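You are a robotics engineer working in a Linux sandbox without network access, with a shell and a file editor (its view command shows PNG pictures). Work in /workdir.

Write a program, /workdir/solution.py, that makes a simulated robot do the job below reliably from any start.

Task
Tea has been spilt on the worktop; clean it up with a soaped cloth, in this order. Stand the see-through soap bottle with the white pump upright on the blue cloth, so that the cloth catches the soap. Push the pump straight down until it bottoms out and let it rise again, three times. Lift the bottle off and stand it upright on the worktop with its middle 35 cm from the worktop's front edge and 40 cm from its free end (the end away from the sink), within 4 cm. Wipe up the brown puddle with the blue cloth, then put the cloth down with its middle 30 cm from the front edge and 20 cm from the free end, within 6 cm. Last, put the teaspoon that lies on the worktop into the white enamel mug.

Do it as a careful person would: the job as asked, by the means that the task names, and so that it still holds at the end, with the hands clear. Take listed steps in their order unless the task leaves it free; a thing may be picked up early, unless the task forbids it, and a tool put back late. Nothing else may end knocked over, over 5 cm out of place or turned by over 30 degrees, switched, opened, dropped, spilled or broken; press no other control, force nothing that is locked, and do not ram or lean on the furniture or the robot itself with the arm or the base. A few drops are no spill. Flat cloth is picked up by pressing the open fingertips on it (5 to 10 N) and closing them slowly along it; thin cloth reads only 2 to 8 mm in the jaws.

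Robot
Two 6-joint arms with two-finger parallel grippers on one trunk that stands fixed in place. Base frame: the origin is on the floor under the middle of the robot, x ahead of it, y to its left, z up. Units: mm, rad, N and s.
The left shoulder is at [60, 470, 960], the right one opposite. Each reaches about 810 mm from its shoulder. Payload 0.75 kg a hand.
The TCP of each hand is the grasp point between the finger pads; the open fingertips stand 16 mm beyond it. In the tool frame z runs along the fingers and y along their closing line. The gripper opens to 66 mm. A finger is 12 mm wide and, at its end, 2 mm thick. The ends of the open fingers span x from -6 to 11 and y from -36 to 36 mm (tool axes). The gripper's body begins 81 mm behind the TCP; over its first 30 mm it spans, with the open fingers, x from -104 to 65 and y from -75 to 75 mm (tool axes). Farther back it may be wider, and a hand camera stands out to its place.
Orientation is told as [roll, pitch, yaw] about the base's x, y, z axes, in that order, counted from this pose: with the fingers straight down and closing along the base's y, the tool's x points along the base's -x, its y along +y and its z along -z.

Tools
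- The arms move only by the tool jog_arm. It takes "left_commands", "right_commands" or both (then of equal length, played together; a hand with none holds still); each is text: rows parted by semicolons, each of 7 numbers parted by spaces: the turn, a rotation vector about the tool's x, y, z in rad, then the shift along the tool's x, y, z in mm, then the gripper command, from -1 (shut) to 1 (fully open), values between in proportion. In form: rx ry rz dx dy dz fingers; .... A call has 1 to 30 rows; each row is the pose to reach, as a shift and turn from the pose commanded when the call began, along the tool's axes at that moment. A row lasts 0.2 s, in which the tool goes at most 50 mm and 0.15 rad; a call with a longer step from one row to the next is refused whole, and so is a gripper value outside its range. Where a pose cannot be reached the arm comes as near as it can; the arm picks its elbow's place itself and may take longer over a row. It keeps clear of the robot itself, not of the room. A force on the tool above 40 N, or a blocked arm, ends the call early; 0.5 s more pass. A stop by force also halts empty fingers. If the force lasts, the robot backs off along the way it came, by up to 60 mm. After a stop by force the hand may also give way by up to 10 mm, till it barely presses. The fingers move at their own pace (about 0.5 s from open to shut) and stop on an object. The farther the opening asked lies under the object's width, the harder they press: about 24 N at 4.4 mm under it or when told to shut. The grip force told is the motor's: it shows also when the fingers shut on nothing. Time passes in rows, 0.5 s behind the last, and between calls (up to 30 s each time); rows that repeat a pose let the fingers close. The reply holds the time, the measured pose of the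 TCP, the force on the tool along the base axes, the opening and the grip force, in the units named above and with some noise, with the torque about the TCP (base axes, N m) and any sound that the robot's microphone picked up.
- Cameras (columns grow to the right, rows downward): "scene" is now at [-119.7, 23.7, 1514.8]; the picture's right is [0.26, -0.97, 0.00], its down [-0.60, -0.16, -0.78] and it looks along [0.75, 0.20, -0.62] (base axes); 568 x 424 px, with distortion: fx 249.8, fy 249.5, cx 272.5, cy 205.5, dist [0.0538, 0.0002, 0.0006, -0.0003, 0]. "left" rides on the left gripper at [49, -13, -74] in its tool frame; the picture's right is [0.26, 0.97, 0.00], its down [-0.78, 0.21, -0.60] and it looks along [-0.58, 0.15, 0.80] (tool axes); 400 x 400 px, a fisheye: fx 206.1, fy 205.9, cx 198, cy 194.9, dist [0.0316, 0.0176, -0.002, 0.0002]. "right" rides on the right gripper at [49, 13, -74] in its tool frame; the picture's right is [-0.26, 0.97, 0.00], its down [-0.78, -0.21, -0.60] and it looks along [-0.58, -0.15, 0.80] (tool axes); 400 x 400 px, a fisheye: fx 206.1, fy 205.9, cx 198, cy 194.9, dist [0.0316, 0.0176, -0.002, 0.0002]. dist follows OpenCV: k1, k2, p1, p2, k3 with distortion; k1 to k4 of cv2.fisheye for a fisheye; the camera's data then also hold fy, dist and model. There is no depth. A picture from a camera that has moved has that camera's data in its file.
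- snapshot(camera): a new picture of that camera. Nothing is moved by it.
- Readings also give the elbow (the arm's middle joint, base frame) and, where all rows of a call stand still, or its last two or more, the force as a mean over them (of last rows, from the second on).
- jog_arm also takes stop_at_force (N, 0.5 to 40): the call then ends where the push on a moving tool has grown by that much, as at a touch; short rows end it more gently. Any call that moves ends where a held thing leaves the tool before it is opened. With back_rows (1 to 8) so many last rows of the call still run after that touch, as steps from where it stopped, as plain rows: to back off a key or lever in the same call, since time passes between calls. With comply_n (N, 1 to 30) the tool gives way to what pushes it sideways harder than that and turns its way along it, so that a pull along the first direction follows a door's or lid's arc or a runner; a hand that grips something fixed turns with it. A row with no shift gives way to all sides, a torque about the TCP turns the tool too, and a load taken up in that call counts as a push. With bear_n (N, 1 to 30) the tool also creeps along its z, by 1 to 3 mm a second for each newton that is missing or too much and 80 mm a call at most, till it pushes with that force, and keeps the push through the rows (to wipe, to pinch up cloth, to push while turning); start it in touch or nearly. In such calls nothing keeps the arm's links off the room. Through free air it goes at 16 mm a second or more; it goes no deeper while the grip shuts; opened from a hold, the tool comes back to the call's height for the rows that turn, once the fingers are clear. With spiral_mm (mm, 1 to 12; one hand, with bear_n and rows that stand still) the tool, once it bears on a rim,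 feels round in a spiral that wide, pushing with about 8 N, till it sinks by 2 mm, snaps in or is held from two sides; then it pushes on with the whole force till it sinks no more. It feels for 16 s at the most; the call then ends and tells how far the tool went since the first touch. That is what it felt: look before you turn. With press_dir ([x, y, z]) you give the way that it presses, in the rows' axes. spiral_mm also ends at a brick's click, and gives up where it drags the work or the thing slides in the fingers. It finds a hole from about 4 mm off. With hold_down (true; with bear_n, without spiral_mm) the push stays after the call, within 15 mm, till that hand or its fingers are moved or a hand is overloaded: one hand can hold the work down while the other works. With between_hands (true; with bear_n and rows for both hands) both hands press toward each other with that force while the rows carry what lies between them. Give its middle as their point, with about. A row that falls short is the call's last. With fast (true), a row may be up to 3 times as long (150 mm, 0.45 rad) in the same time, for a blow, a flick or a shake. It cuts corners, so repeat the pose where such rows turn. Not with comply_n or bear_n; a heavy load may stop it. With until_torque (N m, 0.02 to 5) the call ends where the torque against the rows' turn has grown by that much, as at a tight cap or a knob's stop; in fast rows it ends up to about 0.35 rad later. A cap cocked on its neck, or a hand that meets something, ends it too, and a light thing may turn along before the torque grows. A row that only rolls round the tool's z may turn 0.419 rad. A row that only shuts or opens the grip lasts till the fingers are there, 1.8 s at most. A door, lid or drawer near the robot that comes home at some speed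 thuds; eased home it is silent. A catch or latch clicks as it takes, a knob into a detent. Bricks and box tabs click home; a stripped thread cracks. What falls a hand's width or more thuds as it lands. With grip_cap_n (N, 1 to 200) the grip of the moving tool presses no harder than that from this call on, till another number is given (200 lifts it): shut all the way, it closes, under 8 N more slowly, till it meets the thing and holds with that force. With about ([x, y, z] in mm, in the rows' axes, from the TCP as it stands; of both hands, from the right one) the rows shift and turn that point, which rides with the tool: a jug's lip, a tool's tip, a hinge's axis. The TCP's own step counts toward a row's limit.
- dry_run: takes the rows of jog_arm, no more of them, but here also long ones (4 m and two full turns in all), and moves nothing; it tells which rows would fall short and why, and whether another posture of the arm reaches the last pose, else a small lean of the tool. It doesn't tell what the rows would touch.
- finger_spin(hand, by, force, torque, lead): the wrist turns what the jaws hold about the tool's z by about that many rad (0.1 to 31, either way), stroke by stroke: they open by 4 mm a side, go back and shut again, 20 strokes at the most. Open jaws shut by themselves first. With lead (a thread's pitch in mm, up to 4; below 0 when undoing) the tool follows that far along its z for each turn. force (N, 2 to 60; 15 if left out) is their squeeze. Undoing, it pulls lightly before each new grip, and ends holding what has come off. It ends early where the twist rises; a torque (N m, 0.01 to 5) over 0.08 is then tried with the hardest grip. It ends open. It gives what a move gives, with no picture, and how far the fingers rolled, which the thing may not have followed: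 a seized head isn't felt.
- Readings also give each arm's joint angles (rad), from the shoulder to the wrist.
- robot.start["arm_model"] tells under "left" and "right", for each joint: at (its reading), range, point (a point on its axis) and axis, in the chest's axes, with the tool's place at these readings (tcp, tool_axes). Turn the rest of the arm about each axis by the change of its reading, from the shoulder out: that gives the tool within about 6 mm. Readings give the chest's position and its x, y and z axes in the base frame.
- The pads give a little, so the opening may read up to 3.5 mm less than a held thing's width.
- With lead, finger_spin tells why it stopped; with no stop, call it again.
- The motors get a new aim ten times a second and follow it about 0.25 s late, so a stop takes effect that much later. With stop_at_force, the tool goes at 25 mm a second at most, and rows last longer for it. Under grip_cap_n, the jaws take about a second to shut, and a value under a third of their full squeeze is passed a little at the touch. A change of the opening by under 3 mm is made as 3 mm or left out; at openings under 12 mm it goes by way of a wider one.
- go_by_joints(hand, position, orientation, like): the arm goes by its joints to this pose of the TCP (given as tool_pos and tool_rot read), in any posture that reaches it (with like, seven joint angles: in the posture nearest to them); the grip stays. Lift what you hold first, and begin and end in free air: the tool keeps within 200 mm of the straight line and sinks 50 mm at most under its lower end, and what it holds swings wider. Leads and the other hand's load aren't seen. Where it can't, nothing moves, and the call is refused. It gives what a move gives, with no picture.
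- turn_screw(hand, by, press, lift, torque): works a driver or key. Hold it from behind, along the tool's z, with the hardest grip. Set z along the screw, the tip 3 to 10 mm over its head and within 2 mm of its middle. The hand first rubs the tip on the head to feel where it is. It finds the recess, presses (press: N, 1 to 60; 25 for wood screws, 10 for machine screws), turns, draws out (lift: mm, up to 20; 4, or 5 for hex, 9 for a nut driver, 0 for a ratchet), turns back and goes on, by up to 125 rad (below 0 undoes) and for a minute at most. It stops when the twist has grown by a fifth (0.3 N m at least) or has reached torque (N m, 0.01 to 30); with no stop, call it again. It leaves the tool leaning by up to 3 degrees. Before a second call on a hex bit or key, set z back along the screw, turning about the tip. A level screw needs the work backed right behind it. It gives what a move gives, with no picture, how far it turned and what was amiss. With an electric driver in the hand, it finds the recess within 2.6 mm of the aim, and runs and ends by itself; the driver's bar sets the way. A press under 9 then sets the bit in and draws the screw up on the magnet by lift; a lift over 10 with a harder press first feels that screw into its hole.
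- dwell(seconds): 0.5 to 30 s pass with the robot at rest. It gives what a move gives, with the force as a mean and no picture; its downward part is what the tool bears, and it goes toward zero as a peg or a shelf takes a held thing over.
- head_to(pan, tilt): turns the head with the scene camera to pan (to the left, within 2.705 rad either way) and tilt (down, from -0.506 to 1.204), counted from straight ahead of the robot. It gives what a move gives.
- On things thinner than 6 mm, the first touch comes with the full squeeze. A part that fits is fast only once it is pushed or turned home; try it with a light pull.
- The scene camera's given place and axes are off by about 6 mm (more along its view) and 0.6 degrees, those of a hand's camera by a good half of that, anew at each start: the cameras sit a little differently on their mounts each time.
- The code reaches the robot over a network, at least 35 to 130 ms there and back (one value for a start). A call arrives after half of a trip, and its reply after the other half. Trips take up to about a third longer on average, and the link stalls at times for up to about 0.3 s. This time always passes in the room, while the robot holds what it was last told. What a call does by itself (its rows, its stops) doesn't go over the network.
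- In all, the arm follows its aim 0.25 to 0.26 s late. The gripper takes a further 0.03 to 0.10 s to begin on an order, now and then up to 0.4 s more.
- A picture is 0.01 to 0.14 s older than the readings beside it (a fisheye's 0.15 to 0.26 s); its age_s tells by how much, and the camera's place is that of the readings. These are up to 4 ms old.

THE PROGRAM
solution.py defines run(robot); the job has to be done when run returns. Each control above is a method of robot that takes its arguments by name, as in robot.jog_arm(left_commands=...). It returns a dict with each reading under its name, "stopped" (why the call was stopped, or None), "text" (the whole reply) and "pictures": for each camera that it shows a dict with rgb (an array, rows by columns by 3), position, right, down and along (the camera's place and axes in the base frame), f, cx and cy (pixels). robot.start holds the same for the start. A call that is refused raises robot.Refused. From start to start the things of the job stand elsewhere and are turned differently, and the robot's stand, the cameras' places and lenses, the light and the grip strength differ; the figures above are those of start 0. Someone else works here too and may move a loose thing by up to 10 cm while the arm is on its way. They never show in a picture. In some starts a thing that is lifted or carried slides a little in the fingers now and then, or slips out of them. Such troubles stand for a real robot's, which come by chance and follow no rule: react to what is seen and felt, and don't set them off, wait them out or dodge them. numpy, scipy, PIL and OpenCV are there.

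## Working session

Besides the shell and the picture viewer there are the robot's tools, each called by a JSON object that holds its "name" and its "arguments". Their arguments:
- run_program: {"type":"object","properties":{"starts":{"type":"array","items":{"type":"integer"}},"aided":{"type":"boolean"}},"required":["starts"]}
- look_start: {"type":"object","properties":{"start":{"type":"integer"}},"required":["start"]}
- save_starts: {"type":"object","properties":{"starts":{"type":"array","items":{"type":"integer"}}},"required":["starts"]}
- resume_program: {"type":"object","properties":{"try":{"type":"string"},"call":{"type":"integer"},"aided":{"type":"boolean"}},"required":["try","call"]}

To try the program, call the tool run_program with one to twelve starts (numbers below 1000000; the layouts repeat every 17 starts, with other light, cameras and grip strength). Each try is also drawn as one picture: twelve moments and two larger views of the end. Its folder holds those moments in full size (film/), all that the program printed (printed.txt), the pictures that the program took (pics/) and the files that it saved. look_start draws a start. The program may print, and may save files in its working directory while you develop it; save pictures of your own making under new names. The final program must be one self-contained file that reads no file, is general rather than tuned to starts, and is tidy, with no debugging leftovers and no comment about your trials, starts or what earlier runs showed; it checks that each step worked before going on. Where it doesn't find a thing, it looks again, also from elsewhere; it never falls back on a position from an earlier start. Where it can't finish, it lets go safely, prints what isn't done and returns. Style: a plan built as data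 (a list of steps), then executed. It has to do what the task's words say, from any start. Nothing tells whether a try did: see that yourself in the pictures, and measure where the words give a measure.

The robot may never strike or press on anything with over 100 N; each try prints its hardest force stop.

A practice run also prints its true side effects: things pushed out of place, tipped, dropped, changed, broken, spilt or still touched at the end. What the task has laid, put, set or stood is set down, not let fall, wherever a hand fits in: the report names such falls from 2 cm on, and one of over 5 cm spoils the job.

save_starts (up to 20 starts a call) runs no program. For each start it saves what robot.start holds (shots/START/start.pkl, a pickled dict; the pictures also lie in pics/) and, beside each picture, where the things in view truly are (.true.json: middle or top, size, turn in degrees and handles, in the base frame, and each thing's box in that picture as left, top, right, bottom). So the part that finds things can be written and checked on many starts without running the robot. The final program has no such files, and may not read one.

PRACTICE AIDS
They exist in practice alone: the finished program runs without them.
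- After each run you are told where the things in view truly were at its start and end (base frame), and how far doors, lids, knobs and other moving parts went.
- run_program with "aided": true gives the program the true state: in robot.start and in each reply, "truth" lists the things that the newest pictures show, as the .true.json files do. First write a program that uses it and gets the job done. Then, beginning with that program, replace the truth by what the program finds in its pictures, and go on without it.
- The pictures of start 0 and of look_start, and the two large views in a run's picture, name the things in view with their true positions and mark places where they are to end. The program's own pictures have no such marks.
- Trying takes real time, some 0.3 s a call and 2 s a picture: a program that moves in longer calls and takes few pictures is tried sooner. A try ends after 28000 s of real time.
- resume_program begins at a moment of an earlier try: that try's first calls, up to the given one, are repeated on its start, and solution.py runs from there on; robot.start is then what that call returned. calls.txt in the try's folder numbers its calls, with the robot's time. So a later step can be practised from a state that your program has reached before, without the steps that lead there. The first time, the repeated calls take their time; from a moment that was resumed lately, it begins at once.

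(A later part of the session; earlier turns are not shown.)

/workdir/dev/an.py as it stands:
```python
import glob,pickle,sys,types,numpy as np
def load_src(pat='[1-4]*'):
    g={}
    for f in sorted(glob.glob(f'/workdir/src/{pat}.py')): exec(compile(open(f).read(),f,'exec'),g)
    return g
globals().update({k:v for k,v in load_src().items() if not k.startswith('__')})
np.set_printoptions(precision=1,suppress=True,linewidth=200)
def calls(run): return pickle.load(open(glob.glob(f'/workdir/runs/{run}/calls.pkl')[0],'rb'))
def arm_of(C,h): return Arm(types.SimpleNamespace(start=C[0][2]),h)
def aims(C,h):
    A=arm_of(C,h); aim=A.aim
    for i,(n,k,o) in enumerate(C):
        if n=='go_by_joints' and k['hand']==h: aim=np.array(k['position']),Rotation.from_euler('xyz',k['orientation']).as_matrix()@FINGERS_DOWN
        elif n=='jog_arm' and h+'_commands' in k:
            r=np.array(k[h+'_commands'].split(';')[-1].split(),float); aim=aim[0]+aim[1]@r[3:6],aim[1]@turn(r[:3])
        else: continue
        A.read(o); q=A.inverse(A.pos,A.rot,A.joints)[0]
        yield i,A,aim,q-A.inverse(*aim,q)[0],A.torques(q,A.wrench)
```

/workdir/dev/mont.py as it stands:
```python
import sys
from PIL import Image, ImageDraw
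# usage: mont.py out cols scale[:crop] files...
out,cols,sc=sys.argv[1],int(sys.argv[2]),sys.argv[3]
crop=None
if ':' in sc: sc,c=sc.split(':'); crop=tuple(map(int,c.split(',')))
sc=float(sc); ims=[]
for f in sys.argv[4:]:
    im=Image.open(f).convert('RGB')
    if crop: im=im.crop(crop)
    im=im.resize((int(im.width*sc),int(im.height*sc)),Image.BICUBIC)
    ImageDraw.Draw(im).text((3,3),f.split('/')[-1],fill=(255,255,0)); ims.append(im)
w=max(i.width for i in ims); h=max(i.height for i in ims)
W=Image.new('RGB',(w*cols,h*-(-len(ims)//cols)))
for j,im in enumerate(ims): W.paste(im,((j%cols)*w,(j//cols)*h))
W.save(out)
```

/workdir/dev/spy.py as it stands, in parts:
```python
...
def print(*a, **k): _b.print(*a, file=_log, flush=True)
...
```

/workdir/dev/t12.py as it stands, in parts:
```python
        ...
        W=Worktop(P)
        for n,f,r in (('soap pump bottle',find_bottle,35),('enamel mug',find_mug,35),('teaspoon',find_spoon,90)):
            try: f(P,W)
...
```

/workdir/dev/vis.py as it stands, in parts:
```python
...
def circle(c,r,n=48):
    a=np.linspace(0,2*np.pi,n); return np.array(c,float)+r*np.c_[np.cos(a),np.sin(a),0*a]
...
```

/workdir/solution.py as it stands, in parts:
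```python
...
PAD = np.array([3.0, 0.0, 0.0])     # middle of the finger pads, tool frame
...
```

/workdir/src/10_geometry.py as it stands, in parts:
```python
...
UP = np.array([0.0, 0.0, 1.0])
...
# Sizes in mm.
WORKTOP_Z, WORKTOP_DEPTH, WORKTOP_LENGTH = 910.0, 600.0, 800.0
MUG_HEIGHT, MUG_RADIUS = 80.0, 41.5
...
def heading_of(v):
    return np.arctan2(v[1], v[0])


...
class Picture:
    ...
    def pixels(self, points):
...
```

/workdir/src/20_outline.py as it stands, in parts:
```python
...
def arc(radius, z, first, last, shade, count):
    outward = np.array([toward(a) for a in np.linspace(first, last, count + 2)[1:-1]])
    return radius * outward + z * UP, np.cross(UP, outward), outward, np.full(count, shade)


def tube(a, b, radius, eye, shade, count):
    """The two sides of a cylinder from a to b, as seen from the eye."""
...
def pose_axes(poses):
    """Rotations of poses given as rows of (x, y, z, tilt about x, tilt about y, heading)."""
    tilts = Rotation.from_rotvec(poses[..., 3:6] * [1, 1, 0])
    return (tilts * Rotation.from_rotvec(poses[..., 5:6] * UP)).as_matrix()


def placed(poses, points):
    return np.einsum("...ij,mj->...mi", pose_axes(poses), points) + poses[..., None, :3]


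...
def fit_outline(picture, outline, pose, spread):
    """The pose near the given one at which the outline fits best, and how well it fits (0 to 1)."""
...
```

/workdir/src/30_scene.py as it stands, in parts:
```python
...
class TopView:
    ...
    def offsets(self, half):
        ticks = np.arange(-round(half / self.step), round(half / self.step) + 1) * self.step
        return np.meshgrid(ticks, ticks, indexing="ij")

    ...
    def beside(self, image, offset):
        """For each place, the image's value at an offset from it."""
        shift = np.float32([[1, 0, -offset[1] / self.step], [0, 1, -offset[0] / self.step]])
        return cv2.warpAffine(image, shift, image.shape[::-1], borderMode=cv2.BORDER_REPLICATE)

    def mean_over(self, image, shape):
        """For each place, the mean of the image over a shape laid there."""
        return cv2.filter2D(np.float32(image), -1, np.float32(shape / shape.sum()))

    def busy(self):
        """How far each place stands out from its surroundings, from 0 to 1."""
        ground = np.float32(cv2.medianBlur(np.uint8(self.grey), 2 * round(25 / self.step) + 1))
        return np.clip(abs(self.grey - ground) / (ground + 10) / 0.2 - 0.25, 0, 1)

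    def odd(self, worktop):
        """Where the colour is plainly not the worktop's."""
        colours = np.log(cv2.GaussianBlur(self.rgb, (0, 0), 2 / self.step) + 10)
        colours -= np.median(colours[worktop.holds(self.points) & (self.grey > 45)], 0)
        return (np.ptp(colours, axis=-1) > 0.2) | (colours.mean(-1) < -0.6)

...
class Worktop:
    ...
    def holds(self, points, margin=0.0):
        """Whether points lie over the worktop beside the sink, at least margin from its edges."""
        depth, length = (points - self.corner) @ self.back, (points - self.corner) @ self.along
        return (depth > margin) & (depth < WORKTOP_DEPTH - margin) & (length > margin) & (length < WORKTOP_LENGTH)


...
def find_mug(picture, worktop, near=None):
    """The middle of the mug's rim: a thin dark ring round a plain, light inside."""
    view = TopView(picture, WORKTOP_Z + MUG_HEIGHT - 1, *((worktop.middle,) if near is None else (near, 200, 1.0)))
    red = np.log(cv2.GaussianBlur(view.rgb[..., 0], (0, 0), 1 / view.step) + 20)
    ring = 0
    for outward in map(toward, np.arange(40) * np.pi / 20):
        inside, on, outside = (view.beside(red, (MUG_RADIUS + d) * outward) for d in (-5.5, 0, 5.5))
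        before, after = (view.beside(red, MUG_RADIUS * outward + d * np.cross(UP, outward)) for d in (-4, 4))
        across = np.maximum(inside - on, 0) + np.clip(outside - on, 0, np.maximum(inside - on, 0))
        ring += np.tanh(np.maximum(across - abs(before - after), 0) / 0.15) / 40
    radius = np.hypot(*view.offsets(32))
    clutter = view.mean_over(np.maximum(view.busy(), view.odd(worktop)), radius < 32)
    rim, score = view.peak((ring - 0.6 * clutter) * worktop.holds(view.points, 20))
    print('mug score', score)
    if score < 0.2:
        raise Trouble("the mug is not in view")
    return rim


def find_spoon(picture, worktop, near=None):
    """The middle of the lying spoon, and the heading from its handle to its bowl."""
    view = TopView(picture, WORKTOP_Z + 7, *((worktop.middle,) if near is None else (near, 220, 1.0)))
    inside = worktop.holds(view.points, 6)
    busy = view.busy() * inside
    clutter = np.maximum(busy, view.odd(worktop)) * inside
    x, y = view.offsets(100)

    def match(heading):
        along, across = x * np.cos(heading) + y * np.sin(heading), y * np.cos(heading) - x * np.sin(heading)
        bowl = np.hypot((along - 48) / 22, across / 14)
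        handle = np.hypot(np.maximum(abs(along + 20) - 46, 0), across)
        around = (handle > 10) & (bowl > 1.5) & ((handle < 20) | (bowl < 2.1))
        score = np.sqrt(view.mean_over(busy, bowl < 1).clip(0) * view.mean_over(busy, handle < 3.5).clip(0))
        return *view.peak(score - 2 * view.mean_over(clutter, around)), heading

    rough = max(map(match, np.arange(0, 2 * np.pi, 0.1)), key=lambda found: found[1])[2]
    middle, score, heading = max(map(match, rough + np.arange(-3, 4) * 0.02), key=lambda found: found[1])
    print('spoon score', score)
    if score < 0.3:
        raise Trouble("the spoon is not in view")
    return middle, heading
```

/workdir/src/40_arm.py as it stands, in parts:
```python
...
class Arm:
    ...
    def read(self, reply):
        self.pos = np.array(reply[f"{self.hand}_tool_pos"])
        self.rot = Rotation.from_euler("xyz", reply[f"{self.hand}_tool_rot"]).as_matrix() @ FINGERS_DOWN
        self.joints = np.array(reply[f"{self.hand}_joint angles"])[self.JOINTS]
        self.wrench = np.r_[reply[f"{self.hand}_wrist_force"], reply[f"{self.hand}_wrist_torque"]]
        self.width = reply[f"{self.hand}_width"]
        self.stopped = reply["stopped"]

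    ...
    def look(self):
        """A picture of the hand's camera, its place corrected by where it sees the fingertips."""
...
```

View /workdir/dev/z.png

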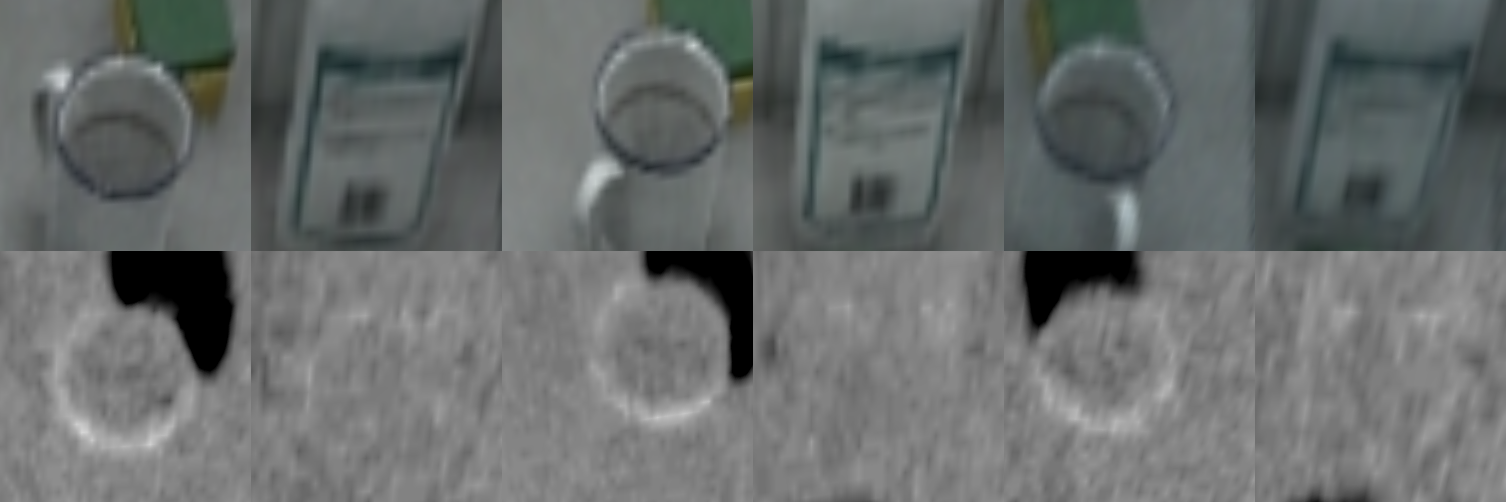

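```bash
cd /workdir && python - <<'E'
s=open('src/30_scene.py').read()
a=s.index('    red = np.log(cv2.GaussianBlur(view.rgb[..., 0]'); b=s.index('    radius = np.hypot(*view.offsets(32))')
s=s[:a]+'''    _, green, blue = np.moveaxis(np.log(cv2.GaussianBlur(view.rgb, (0, 0), 1 / view.step) + 20), -1, 0)
    tint = cv2.GaussianBlur(blue - green, (0, 0), 2 / view.step)
    ring = 0
    for outward in map(toward, np.arange(40) * np.pi / 20):
        inside, on, outside = (view.beside(green, (MUG_RADIUS + d) * outward) for d in (-5.5, 0, 5.5))
        before, after = (view.beside(green, MUG_RADIUS * outward + d * np.cross(UP, outward)) for d in (-4, 4))
        darker = np.maximum(inside - on, 0) + np.clip(outside - on, 0, np.maximum(inside - on, 0))
        inside, on, outside = (view.beside(tint, (MUG_RADIUS + d) * outward) for d in (-10, 0, 10))
        ring += np.tanh(np.maximum(darker - abs(before - after), 0) / 0.15) / 60
        ring += np.tanh(np.maximum(on - np.maximum(inside, outside), 0) / 0.03) / 60
'''+s[b:]
s=s.replace('''    inside = worktop.holds(view.points, 6)
    busy = view.busy() * inside
    clutter = np.maximum(busy, view.odd(worktop)) * inside
''','''    busy = view.busy() * worktop.holds(view.points, 6)
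    bowl_like = busy * np.where(view.grey > view.ground(), 0.6, 1)
    clutter = np.maximum(view.busy(), view.odd(worktop)) * ((view.points - worktop.corner) @ worktop.back > 6)
''').replace("view.mean_over(busy, bowl < 1)","view.mean_over(bowl_like, bowl < 1)")
s=s.replace('''        ground = np.float32(cv2.medianBlur(np.uint8(self.grey), 2 * round(25 / self.step) + 1))
        return np.clip(abs(self.grey - ground) / (ground + 10) / 0.2 - 0.25, 0, 1)
''','''        ground = self.ground()
        return np.clip(abs(self.grey - ground) / (ground + 10) / 0.2 - 0.25, 0, 1)
''').replace('''    def busy(self):''','''    def ground(self):
        return np.float32(cv2.medianBlur(np.uint8(self.grey), 2 * round(25 / self.step) + 1))

    def busy(self):''')
open('src/30_scene.py','w').write(s)
s=open('src/10_geometry.py').read().replace('600.0, 800.0','600.0, 780.0'); open('src/10_geometry.py','w').write(s)
E
sed -i "s/find_mug,35/find_mug,50/; s/find_bottle,35/find_bottle,45/; s/d<35/d<42/" dev/t12.py; cd dev && time python t12.py
```

```text
soap pump bottle true min/median 0.23 0.3 false max 0.09
  worst
   (125, 0.23, 0.07, array([404.,  25.]))
   (107, 0.23, 0.05, array([405.,  18.]))
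   (2, 0.26, 0.07, array([404.,  29.]))
   (101, 0.24, 0.05, array([404.,  71.]))
   (104, 0.26, 0.07, array([404.,  20.]))
enamel mug true min/median 0.45 0.64 false max 0.33
  worst
   (3, 0.45, 0.27, array([ 783., -105.]))
   (108, 0.46, 0.28, array([ 767., -192.]))
   (5, 0.45, 0.26, array([ 498., -157.]))
   (13, 0.47, 0.26, array([ 780., -181.]))
   (117, 0.47, 0.25, array([ 755., -230.]))
teaspoon true min/median 0.43 0.69 false max 0.46
  worst
   (16, 0.53, 0.46, array([689.,  95.]))
   (8, 0.57, 0.46, array([649., -44.]))
   (123, 0.43, 0.32, array([ 591., -138.]))
   (5, 0.54, 0.4, array([ 578., -143.]))
   (106, 0.46, 0.31, array([ 583., -150.]))
real	2m4.880s
user	2m4.856s
sys	0m9.338s
```

```bash
cd /workdir && grep RES runs/007_start*/log.txt | cut -c1-260; ls runs/007_start0/pics runs/007_start1/pics | tr '\n' ' '; python dev/mont.py dev/z.png 4 1 $(ls runs/007_start1/pics/*left.png | sed -n '3,5p') $(ls runs/007_start0/pics/*left.png | sed -n '13,14p') runs/006_start0/pics/{021,024,045}_left.png
```

```text
runs/007_start0/log.txt:RES dz 2 dd 2 miss [ 0.32  0.55 -2.81] closed [ 1.62  0.55 -3.21] w 27.6 | 4.4 w27.6 F-16.3 (5.0, 1, 90.0) | 13.1 w27.6 F-13.8 (13.0, 1, 90.0) | 26.7 w27.6 F-14.2 (27.0, 1, 90.0) | (30.0, 1, 90.0)
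runs/007_start0/log.txt:RES dz 0 dd 2 miss [ 0.   -0.14 -2.59] closed [ 0.4  -0.54 -2.79] w 30.0 | 4.6 w30.0 F-14.5 (4.0, 1, 90.0) | 12.2 w30.0 F-14.7 (13.0, 1, 90.0) | 26.2 w30.0 F-14.3 (26.0, 0, 90.0) | (29.0, 1, 90.0)
runs/007_start0/log.txt:RES dz -3 dd 2 miss [-0.43 -0.13 -1.62] closed [ 1.17 -0.93 -0.52] w 29.8 | 5.6 w29.6 F-14.3 (5.0, 1, 89.0) | 12.8 w29.6 F-13.3 (13.0, 1, 90.0) | 26.9 w29.6 F-13.4 (27.0, 1, 90.0) | (30.0, 1, 90.0)
runs/007_start0/log.txt:RES dz 4 dd 2 miss [ 0.27  0.11 -2.6 ] closed [ 0.77 -0.59 -3.4 ] w 29.6 | 16.2 w31.9 F-8.3 (0.0, 1, 91.0) | 17.6 w8.0 F-3.4 (0.0, 2, 91.0) | 26.5 w8.0 F-13.3 (9.0, 2, 92.0) | (12.0, 2, 92.0)
runs/007_start0/log.txt:RES dz 0 dd -6 miss [-0.02 -0.12 -1.97] closed [ 0.88 -0.82 -2.07] w 30.6 | 4.4 w30.6 F-14.5 (5.0, 0, 94.0) | 12.4 w30.6 F-13.7 (13.0, 0, 94.0) | 26.0 w30.6 F-13.6 (27.0, 0, 94.0) | (29.0, 0, 94.0)
runs/007_start0/log.txt:RES dz 0 dd 10 miss [ 0.26 -0.16 -2.05] closed [ 1.16 -1.36 -1.65] w 27.4 | 4.5 w27.4 F-14.1 (4.0, 1, 95.0) | 13.1 w27.4 F-14.8 (13.0, 1, 94.0) | 27.2 w27.4 F-14.0 (28.0, 1, 94.0) | (30.0, 1, 94.0)
runs/007_start0/log.txt:RES dz 18 dd 2 miss [ 0.26 -0.46 -2.81] closed [ 0.96 -0.76 -2.81] w 29.3 | 4.3 w29.3 F-14.3 (4.0, 1, 95.0) | 11.9 w29.3 F-14.7 (12.0, 1, 95.0) | 27.5 w29.3 F-13.6 (28.0, 1, 95.0) | (31.0, 1, 95.0)
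runs/007_start1/log.txt:RES dz 2 dd 2 miss [-0.08  1.24 -3.27] closed [ 0.22 -0.36  0.23] w 26.2 | 9.3 w27.5 F-9.9 (0.0, 0, 90.0) | 19.6 w25.9 F-12.0 (2.0, 1, 90.0) | 27.2 w25.9 F-14.6 (9.0, 1, 90.0) | (12.0, 1, 90.0)
runs/007_start1/log.txt:RES dz 0 dd 2 miss [ 0.45 -0.56 -3.15] closed [ 0.95 -1.96 -1.65] w 29.4 | 4.5 w29.4 F-14.3 (4.0, 0, 104.0) | 13.1 w29.4 F-13.8 (12.0, 0, 104.0) | 26.5 w29.4 F-14.5 (25.0, 1, 104.0) | (28.0, 0, 104.0)
runs/007_start1/log.txt:RES dz -3 dd 2 miss [-0.89 -0.25 -3.02] closed [-0.19 -1.25 -2.52] w 30.1 | 3.8 w30.1 F-14.2 (3.0, 1, 103.0) | 12.6 w30.1 F-14.3 (11.0, 1, 104.0) | 26.4 w30.1 F-14.0 (25.0, 1, 104.0) | (28.0, 1, 104.0)
runs/007_start1/log.txt:RES dz 4 dd 2 miss [-0.5   0.65 -2.96] closed [ 0.2  -0.45 -3.06] w 28.8 | 5.6 w28.8 F-13.9 (5.0, 0, 104.0) | 12.8 w28.8 F-14.6 (12.0, 0, 104.0) | 25.9 w28.8 F-14.5 (24.0, 1, 104.0) | (27.0, 1, 104.0)
runs/007_start1/log.txt:RES dz 0 dd -6 miss [ 0.25  0.22 -3.15] closed [ 0.95 -1.28 -2.35] w 29.8 | 4.1 w29.8 F-15.2 (3.0, 1, 104.0) | 11.3 w29.8 F-14.7 (10.0, 1, 104.0) | 25.6 w29.8 F-14.5 (24.0, 1, 104.0) | (27.0, 1, 104.0)
runs/007_start1/log.txt:RES dz 0 dd 10 miss [-0.06  0.33 -2.32] closed [ 0.44 -1.77 -0.42] w 26.9 | 4.8 w26.9 F-14.5 (4.0, 0, 104.0) | 13.9 w26.9 F-14.4 (13.0, 1, 104.0) | 25.7 w26.9 F-14.1 (24.0, 1, 104.0) | (27.0, 1, 104.0)
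runs/007_start1/log.txt:RES dz 18 dd 2 miss [-0.62  0.05 -3.97] closed [-0.12 -1.55 -3.77] w 29.4 | 5.1 w29.4 F-14.2 (4.0, 1, 105.0) | 12.1 w29.4 F-13.5 (11.0, 1, 104.0) | 26.2 w29.4 F-14.1 (24.0, 1, 104.0) | (27.0, 1, 104.0)
runs/007_start0/pics: 000_left.json 000_left.png 000_right.json 000_right.png 000_scene.json 000_scene.png 003_left.json 003_left.png 006_left.json 006_left.png 009_left.json 009_left.png 015_left.json 015_left.png 020_left.json 020_left.png 024_left.json 024_left.png 030_left.json 030_left.png 034_left.json 034_left.png 038_left.json 038_left.png 044_left.json 044_left.png 049_left.json 049_left.png 053_left.json 053_left.png 059_left.json 059_left.png 063_left.json 063_left.png 067_left.json 067_left.png 073_left.json 073_left.png 077_left.json 077_left.png 081_left.json 081_left.png 088_left.json 088_left.png 093_left.json 093_left.png 096_left.json 096_left.png 102_left.json 102_left.png  runs/007_start1/pics: 000_left.json 000_left.png 000_right.json 000_right.png 000_scene.json 000_scene.png 003_left.json 003_left.png 006_left.json 006_left.png 009_left.json 009_left.png 015_left.json 015_left.png 020_left.json 020_left.png 024_left.json 024_left.png 030_left.json 030_left.png 035_left.json 035_left.png 038_left.json 038_left.png 044_left.json 044_left.png 049_left.json 049_left.png 053_left.json 053_left.png 059_left.json 059_left.png 064_left.json 064_left.png 067_left.json 067_left.png 073_left.json 073_left.png 078_left.json 078_left.png 082_left.json 082_left.png 088_left.json 088_left.png 093_left.json 093_left.png 097_left.json 097_left.png 103_left.json 103_left.png 
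```

View /workdir/dev/z.png

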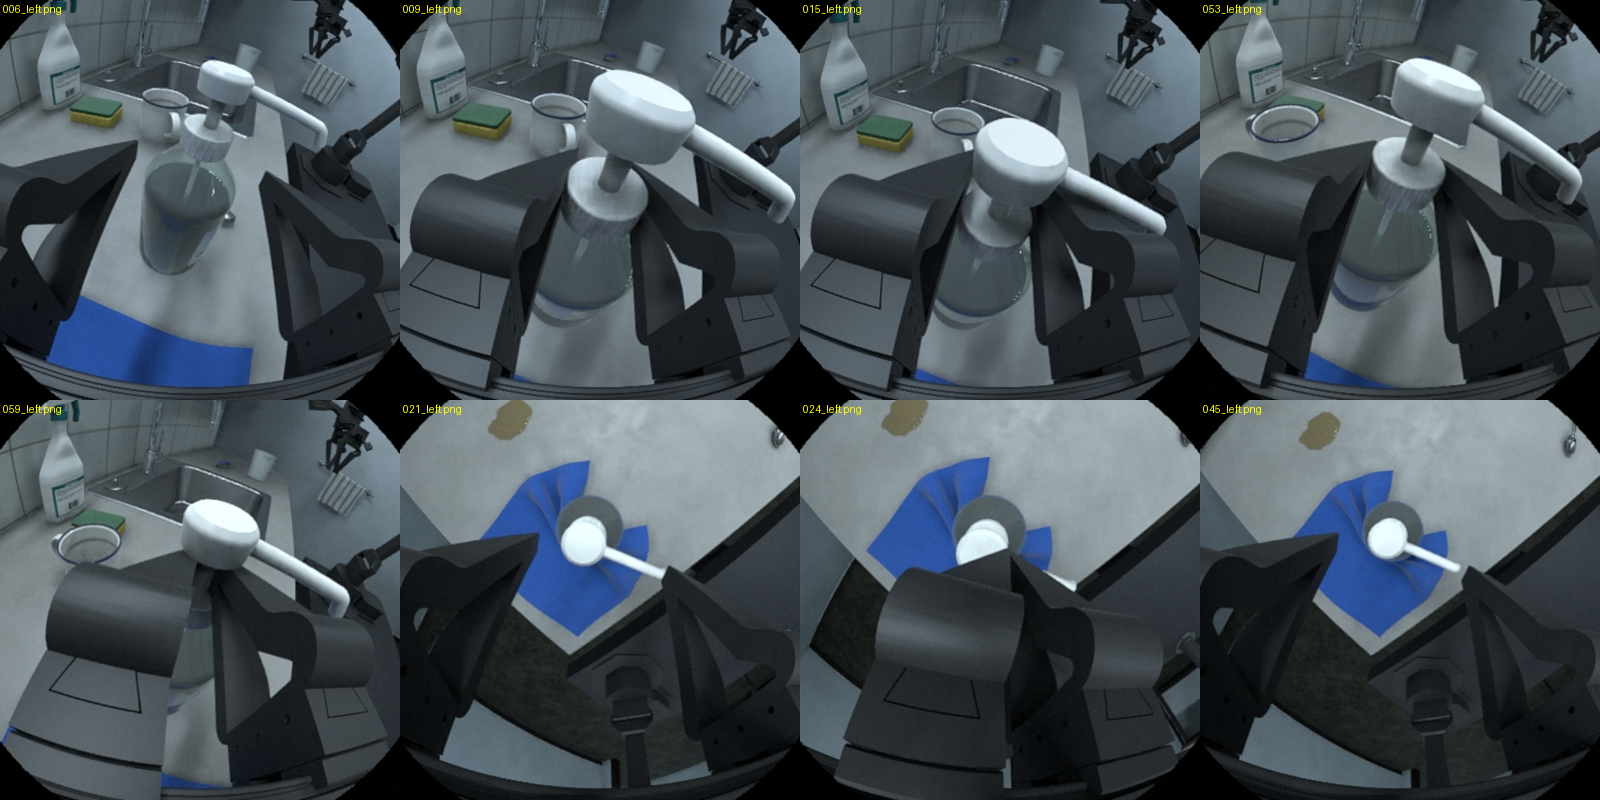

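```bash
cd /workdir/dev && cat > t13.py <<'E'
from an import *
import time
def tr(C,i,name):
    for n,k,o in C[:i+1][::-1]:
        for t in o.get('truth',[]):
            if t['name']==name: return t
def pump_outline(eye):
    a=heading_of(eye)
    return [*tube(15 * UP, 24 * UP, 4.3, eye, 0, 3),
            *tube(30 * UP, 43 * UP, 14.3, eye, 0, 5), arc(14.3, 29.5, a - 1.3, a + 1.3, 0, 10),
            arc(13.3, 44, a + 1.9, a + 4.4, 1, 10),
            *tube([16, 0, 36.4], [58, 0, 34.1], 3.5, eye, 1, 10), *tube([61, 0, 32], [65, 0, 24], 3.2, eye, 0, 3)]
for run in ('007_start0','007_start1'):
    C=calls(run); A=arm_of(C,'left'); pose=None; seq=0
    for i,(n,k,o) in enumerate(C):
        if 'left_tool_pos' in o: A.read(o)
        if n=='snapshot':
            A.robot.snapshot=lambda camera:o
            P=A.look()
            b=tr(C,i,'soap pump bottle')
            if A.width>60:
                pose,fit=fit_outline(P,bottle_outline,np.r_[b['centre'][:2],1070,0,0,np.radians(b['yaw']+90)] if pose is None else pose,[8,8,8,.04,.04,.1]); s='open'
                print(i,s,pose[:3],round(fit,2))
            else:
                pad=A.pos+A.rot@PAD; res=[]
                for ol in (bottle_outline,):
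                  for dz in (0,-18):
                    p,fit=fit_outline(P,ol,np.r_[pad+dz*UP,pose[3:]],[5,5,7,.03,.03,.1]); res+=[(p[:3]-pad)@A.rot,round(p[2]-pad[2],1),round(fit,2),'|']
                print(i,'  held w',A.width,'true lift',b['foot_top_z'][0]-910,'hand',round(pad[2]-pose[2],1),*res)
E
python t13.py
```

```text
camera [ 4.3  1.6 -0.2] 0.6374523382090966
3 open [ 442.7   12.  1064. ] 0.41
5 open [ 443.    11.6 1067.2] 0.42
8   held w 27.6 true lift 0.0 hand -1.6 [ 2.7  0.1 -5.5] 3.8 0.36 | [ 2.6  0.1 -5.7] 3.8 0.36 |
13   held w 27.6 true lift 30.0 hand 28.3 [ 2.7  0.1 -5.4] 3.8 0.36 | [ 2.7  0.1 -5.5] 3.8 0.35 |
17 open [ 442.    19.8 1070.2] 0.4
20   held w 30.0 true lift 0.0 hand -3.2 [2.4 0.9 2.8] 1.7 0.37 | [2.4 0.8 2.7] 1.7 0.37 |
25   held w 30.0 true lift 29.0 hand 25.4 [2.9 0.8 2.8] 2.2 0.38 | [2.9 0.9 2.8] 2.2 0.38 |
29 open [ 439.7   19.2 1069.2] 0.4
32   held w 29.8 true lift 0.0 hand -4.0 [4.1 0.4 1.4] 3.7 0.35 | [4.5 0.6 1.2] 4.1 0.35 |
37   held w 29.6 true lift 30.0 hand 25.6 [4.2 0.5 1.3] 3.8 0.37 | [4.2 0.5 1.3] 3.8 0.37 |
41 open [ 440.3   21.1 1069.7] 0.41
44   held w 29.6 true lift 0.0 hand 0.2 [-0.4  0.4  2.7] -1.0 0.38 | [-0.4  0.4  2.6] -1.0 0.38 |
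49   held w 7.8 true lift 12.0 hand 30.3 [-17.5   1.2  12.6] -20.0 0.26 | [-17.1   1.3  12. ] -19.5 0.26 |
53 open [ 441.8   23.3 1068.3] 0.4
56   held w 30.6 true lift 0.0 hand -0.8 [ 3.4  0.4 10.9] 1.0 0.36 | [ 3.4  0.4 10.9] 1.0 0.36 |
61   held w 30.6 true lift 29.0 hand 27.8 [ 3.7  0.3 10.3] 1.4 0.38 | [ 3.8  0.3 10.1] 1.5 0.38 |
65 open [ 443.    23.9 1069.6] 0.4
68   held w 27.4 true lift 0.0 hand -3.8 [ 2.1 -0.3 -7.8] 3.8 0.37 | [ 2.1 -0.3 -7.8] 3.8 0.37 |
73   held w 27.4 true lift 30.0 hand 25.8 [ 2.1  0.2 -7.4] 3.8 0.38 | [ 1.8  0.5 -6.6] 3.3 0.4 |
77 open [ 443.8   26.4 1069.2] 0.4
80   held w 29.3 true lift 0.0 hand 14.8 [-14.5  -0.    6.3] -15.5 0.36 | [-14.4  -0.    6.3] -15.4 0.36 |
85   held w 29.3 true lift 31.0 hand 45.5 [-14.1  -0.    6.1] -15.1 0.37 | [-14.2   0.1   6.3] -15.2 0.37 |
camera [ 0.3  1.2 -0.3] 0.6532321053057278
3 open [ 455.    19.2 1063.1] 0.42
5 open [ 453.5   14.4 1062.9] 0.41
8   held w 26.2 true lift 0.0 hand 1.8 [ -0.    0.5 -10.4] 2.2 0.41 | [ -0.    0.4 -10.4] 2.2 0.41 |
13   held w 25.9 true lift 12.0 hand 32.1 [-17.3   0.1  -8.5] -14.9 0.37 | [-17.3   0.1  -8.5] -14.9 0.37 |
17 open [ 439.8   31.7 1064.8] 0.45
20   held w 29.4 true lift 0.0 hand -2.1 [3.7 0.1 0.7] 3.5 0.39 | [3.8 0.1 0.7] 3.5 0.39 |
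25   held w 29.4 true lift 28.0 hand 27.0 [ 4.1 -0.2  0.2] 3.9 0.4 | [ 4.1 -0.2  0.2] 3.9 0.4 |
29 open [ 441.3   34.9 1068.2] 0.42
32   held w 30.1 true lift 0.0 hand -5.9 [5.5 0.5 4.7] 4.3 0.39 | [5.5 0.5 4.7] 4.3 0.39 |
37   held w 30.1 true lift 28.0 hand 23.1 [5.3 0.3 4.3] 4.2 0.4 | [5.3 0.3 4.4] 4.2 0.4 |
41 open [ 445.2   29.6 1065.8] 0.38
44   held w 28.8 true lift 0.0 hand 0.5 [0.5 0.3 0.4] 0.4 0.4 | [0.5 0.3 0.4] 0.4 0.4 |
49   held w 28.5 true lift 27.0 hand 29.3 [ 0.7  0.4 -0. ] 0.7 0.41 | [0.7 0.4 0. ] 0.6 0.41 |
53 open [ 447.5   33.  1066.9] 0.4
56   held w 29.8 true lift 0.0 hand -1.1 [3.2 0.4 9.9] 0.9 0.38 | [3.2 0.4 9.9] 0.9 0.38 |
61   held w 29.8 true lift 27.0 hand 27.5 [ 3.4  0.3 10.1] 1.0 0.38 | [ 3.1  0.4 10.5] 0.6 0.38 |
65 open [ 451.9   33.2 1066.5] 0.39
68   held w 26.9 true lift 0.0 hand -2.6 [ 1.   0.  -8.6] 2.9 0.39 | [ 1.   0.1 -8.4] 2.8 0.39 |
73   held w 26.9 true lift 27.0 hand 26.1 [ 0.9 -0.2 -9.3] 2.9 0.41 | [ 0.9 -0.2 -9.3] 2.9 0.41 |
77 open [ 453.    34.5 1067.6] 0.42
80   held w 29.4 true lift 0.0 hand 13.8 [-13.3  -0.1   6.7] -14.4 0.37 | [-13.3  -0.1   6.7] -14.4 0.37 |
85   held w 29.4 true lift 27.0 hand 42.8 [-13.9   0.4   6.7] -15.1 0.39 | [-13.9   0.3   6.7] -15.0 0.39 |
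```

```bash
cd /workdir/dev && cat > ov.py <<'E'
from an import *
from PIL import Image
def overlay(P,outline,pose,k=4,r=70,c=None,txt=''):
    pts=np.concatenate([p[0] for p in outline(pose_axes(pose).T@(P.eye-pose[:3]))]); uv=P.pixels(placed(pose,pts))
    im=cv2.resize(P.rgb,None,fx=k,fy=k,interpolation=cv2.INTER_CUBIC)
    for u in (uv+.5)*k-.5: cv2.circle(im,tuple(np.round(u*16).astype(int)),20,(255,0,0),-1,cv2.LINE_AA,4)
    c=P.pixels(pose[:3]) if c is None else c
    im=cv2.getRectSubPix(im,(2*r*k,2*r*k),tuple(map(float,c*k))); cv2.putText(im,txt,(3,14),0,.5,(255,255,0),1,cv2.LINE_AA); return im
def sheet(ims,cols,fn='/workdir/dev/z.png'):
    h=max(i.shape[0] for i in ims); w=max(i.shape[1] for i in ims)
    W=np.zeros((h*-(-len(ims)//cols),w*cols,3),np.uint8)
    for j,i in enumerate(ims): W[(j//cols)*h:(j//cols)*h+i.shape[0],(j%cols)*w:(j%cols)*w+i.shape[1]]=i
    Image.fromarray(W).save(fn)
def looks(run,hand):
    C=calls(run); A=arm_of(C,hand)
    for i,(n,k,o) in enumerate(C):
        if hand+'_tool_pos' in o: A.read(o)
        if n=='snapshot' and k['camera']==hand:
            A.robot.snapshot=lambda camera:o
            yield i,A,A.look(),C
def tr(C,i,name):
    for n,k,o in C[:i+1][::-1]:
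        for t in o.get('truth',[]):
            if t['name']==name: return t
E
cat > t14.py <<'E'
from ov import *
def pump_outline(eye):
    a=heading_of(eye)
    return [arc(14, 42.5, a + 1.3, a + 5, 1, 24), arc(14.3, 29.5, a - 1.5, a + 1.5, 0, 10), arc(16, -8, a - 1.5, a + 1.5, 1, 14),
            *tube([16, 0, 36.4], [60, 0, 34], 3.5, eye, 1, 8), arc(34, -157, a - 1.3, a + 1.3, 0, 12)]
ims=[]
for i,A,P,C in looks('006_start0','left'):
    if i in (17,39):
        for ol in (bottle_outline,pump_outline):
          for d in ((0,0),(12,-10),(-15,5)):
            p,fit=fit_outline(P,ol,np.r_[441+d[0],245+d[1],1070,0,0,np.radians(200)],[10,10,6,.03,.03,.1])
            print(i,ol.__name__,placed(p,44*UP[None])[0],np.degrees(p[3:]),round(fit,2))
          ims.append(overlay(P,ol,p,3,65))
sheet(ims,4)
E
python t14.py
```

```text
camera [ 4.   1.4 -0.3] 0.6421920096876066
17 bottle_outline [ 448.7  258.2 1113.4] [  0.2   0.4 208.6] 0.42
17 bottle_outline [ 448.6  258.2 1113.4] [  0.1   0.2 208.5] 0.42
17 bottle_outline [ 448.7  258.1 1113.4] [  0.2   0.5 208.6] 0.42
17 pump_outline [ 448.5  258.9 1111.9] [ -0.3   0.9 209.3] 0.54
17 pump_outline [ 448.5  258.9 1111.9] [ -0.3   0.9 209.3] 0.54
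17 pump_outline [ 448.1  258.6 1112.8] [  0.1  -0.1 209.2] 0.54
39 bottle_outline [ 448.   257.6 1114.8] [ -0.5  -0.4 208.6] 0.42
39 bottle_outline [ 448.6  257.8 1114.1] [ -0.8   0.4 208.4] 0.45
39 bottle_outline [ 448.3  257.5 1115.3] [ -0.4  -0.1 208.5] 0.44
39 pump_outline [ 448.3  257.  1117.4] [ -0.4   0.7 208.5] 0.57
39 pump_outline [ 448.3  256.8 1117.7] [ -0.3   0.6 208.4] 0.57
39 pump_outline [ 448.3  256.9 1117.7] [ -0.3   0.6 208.4] 0.57
```

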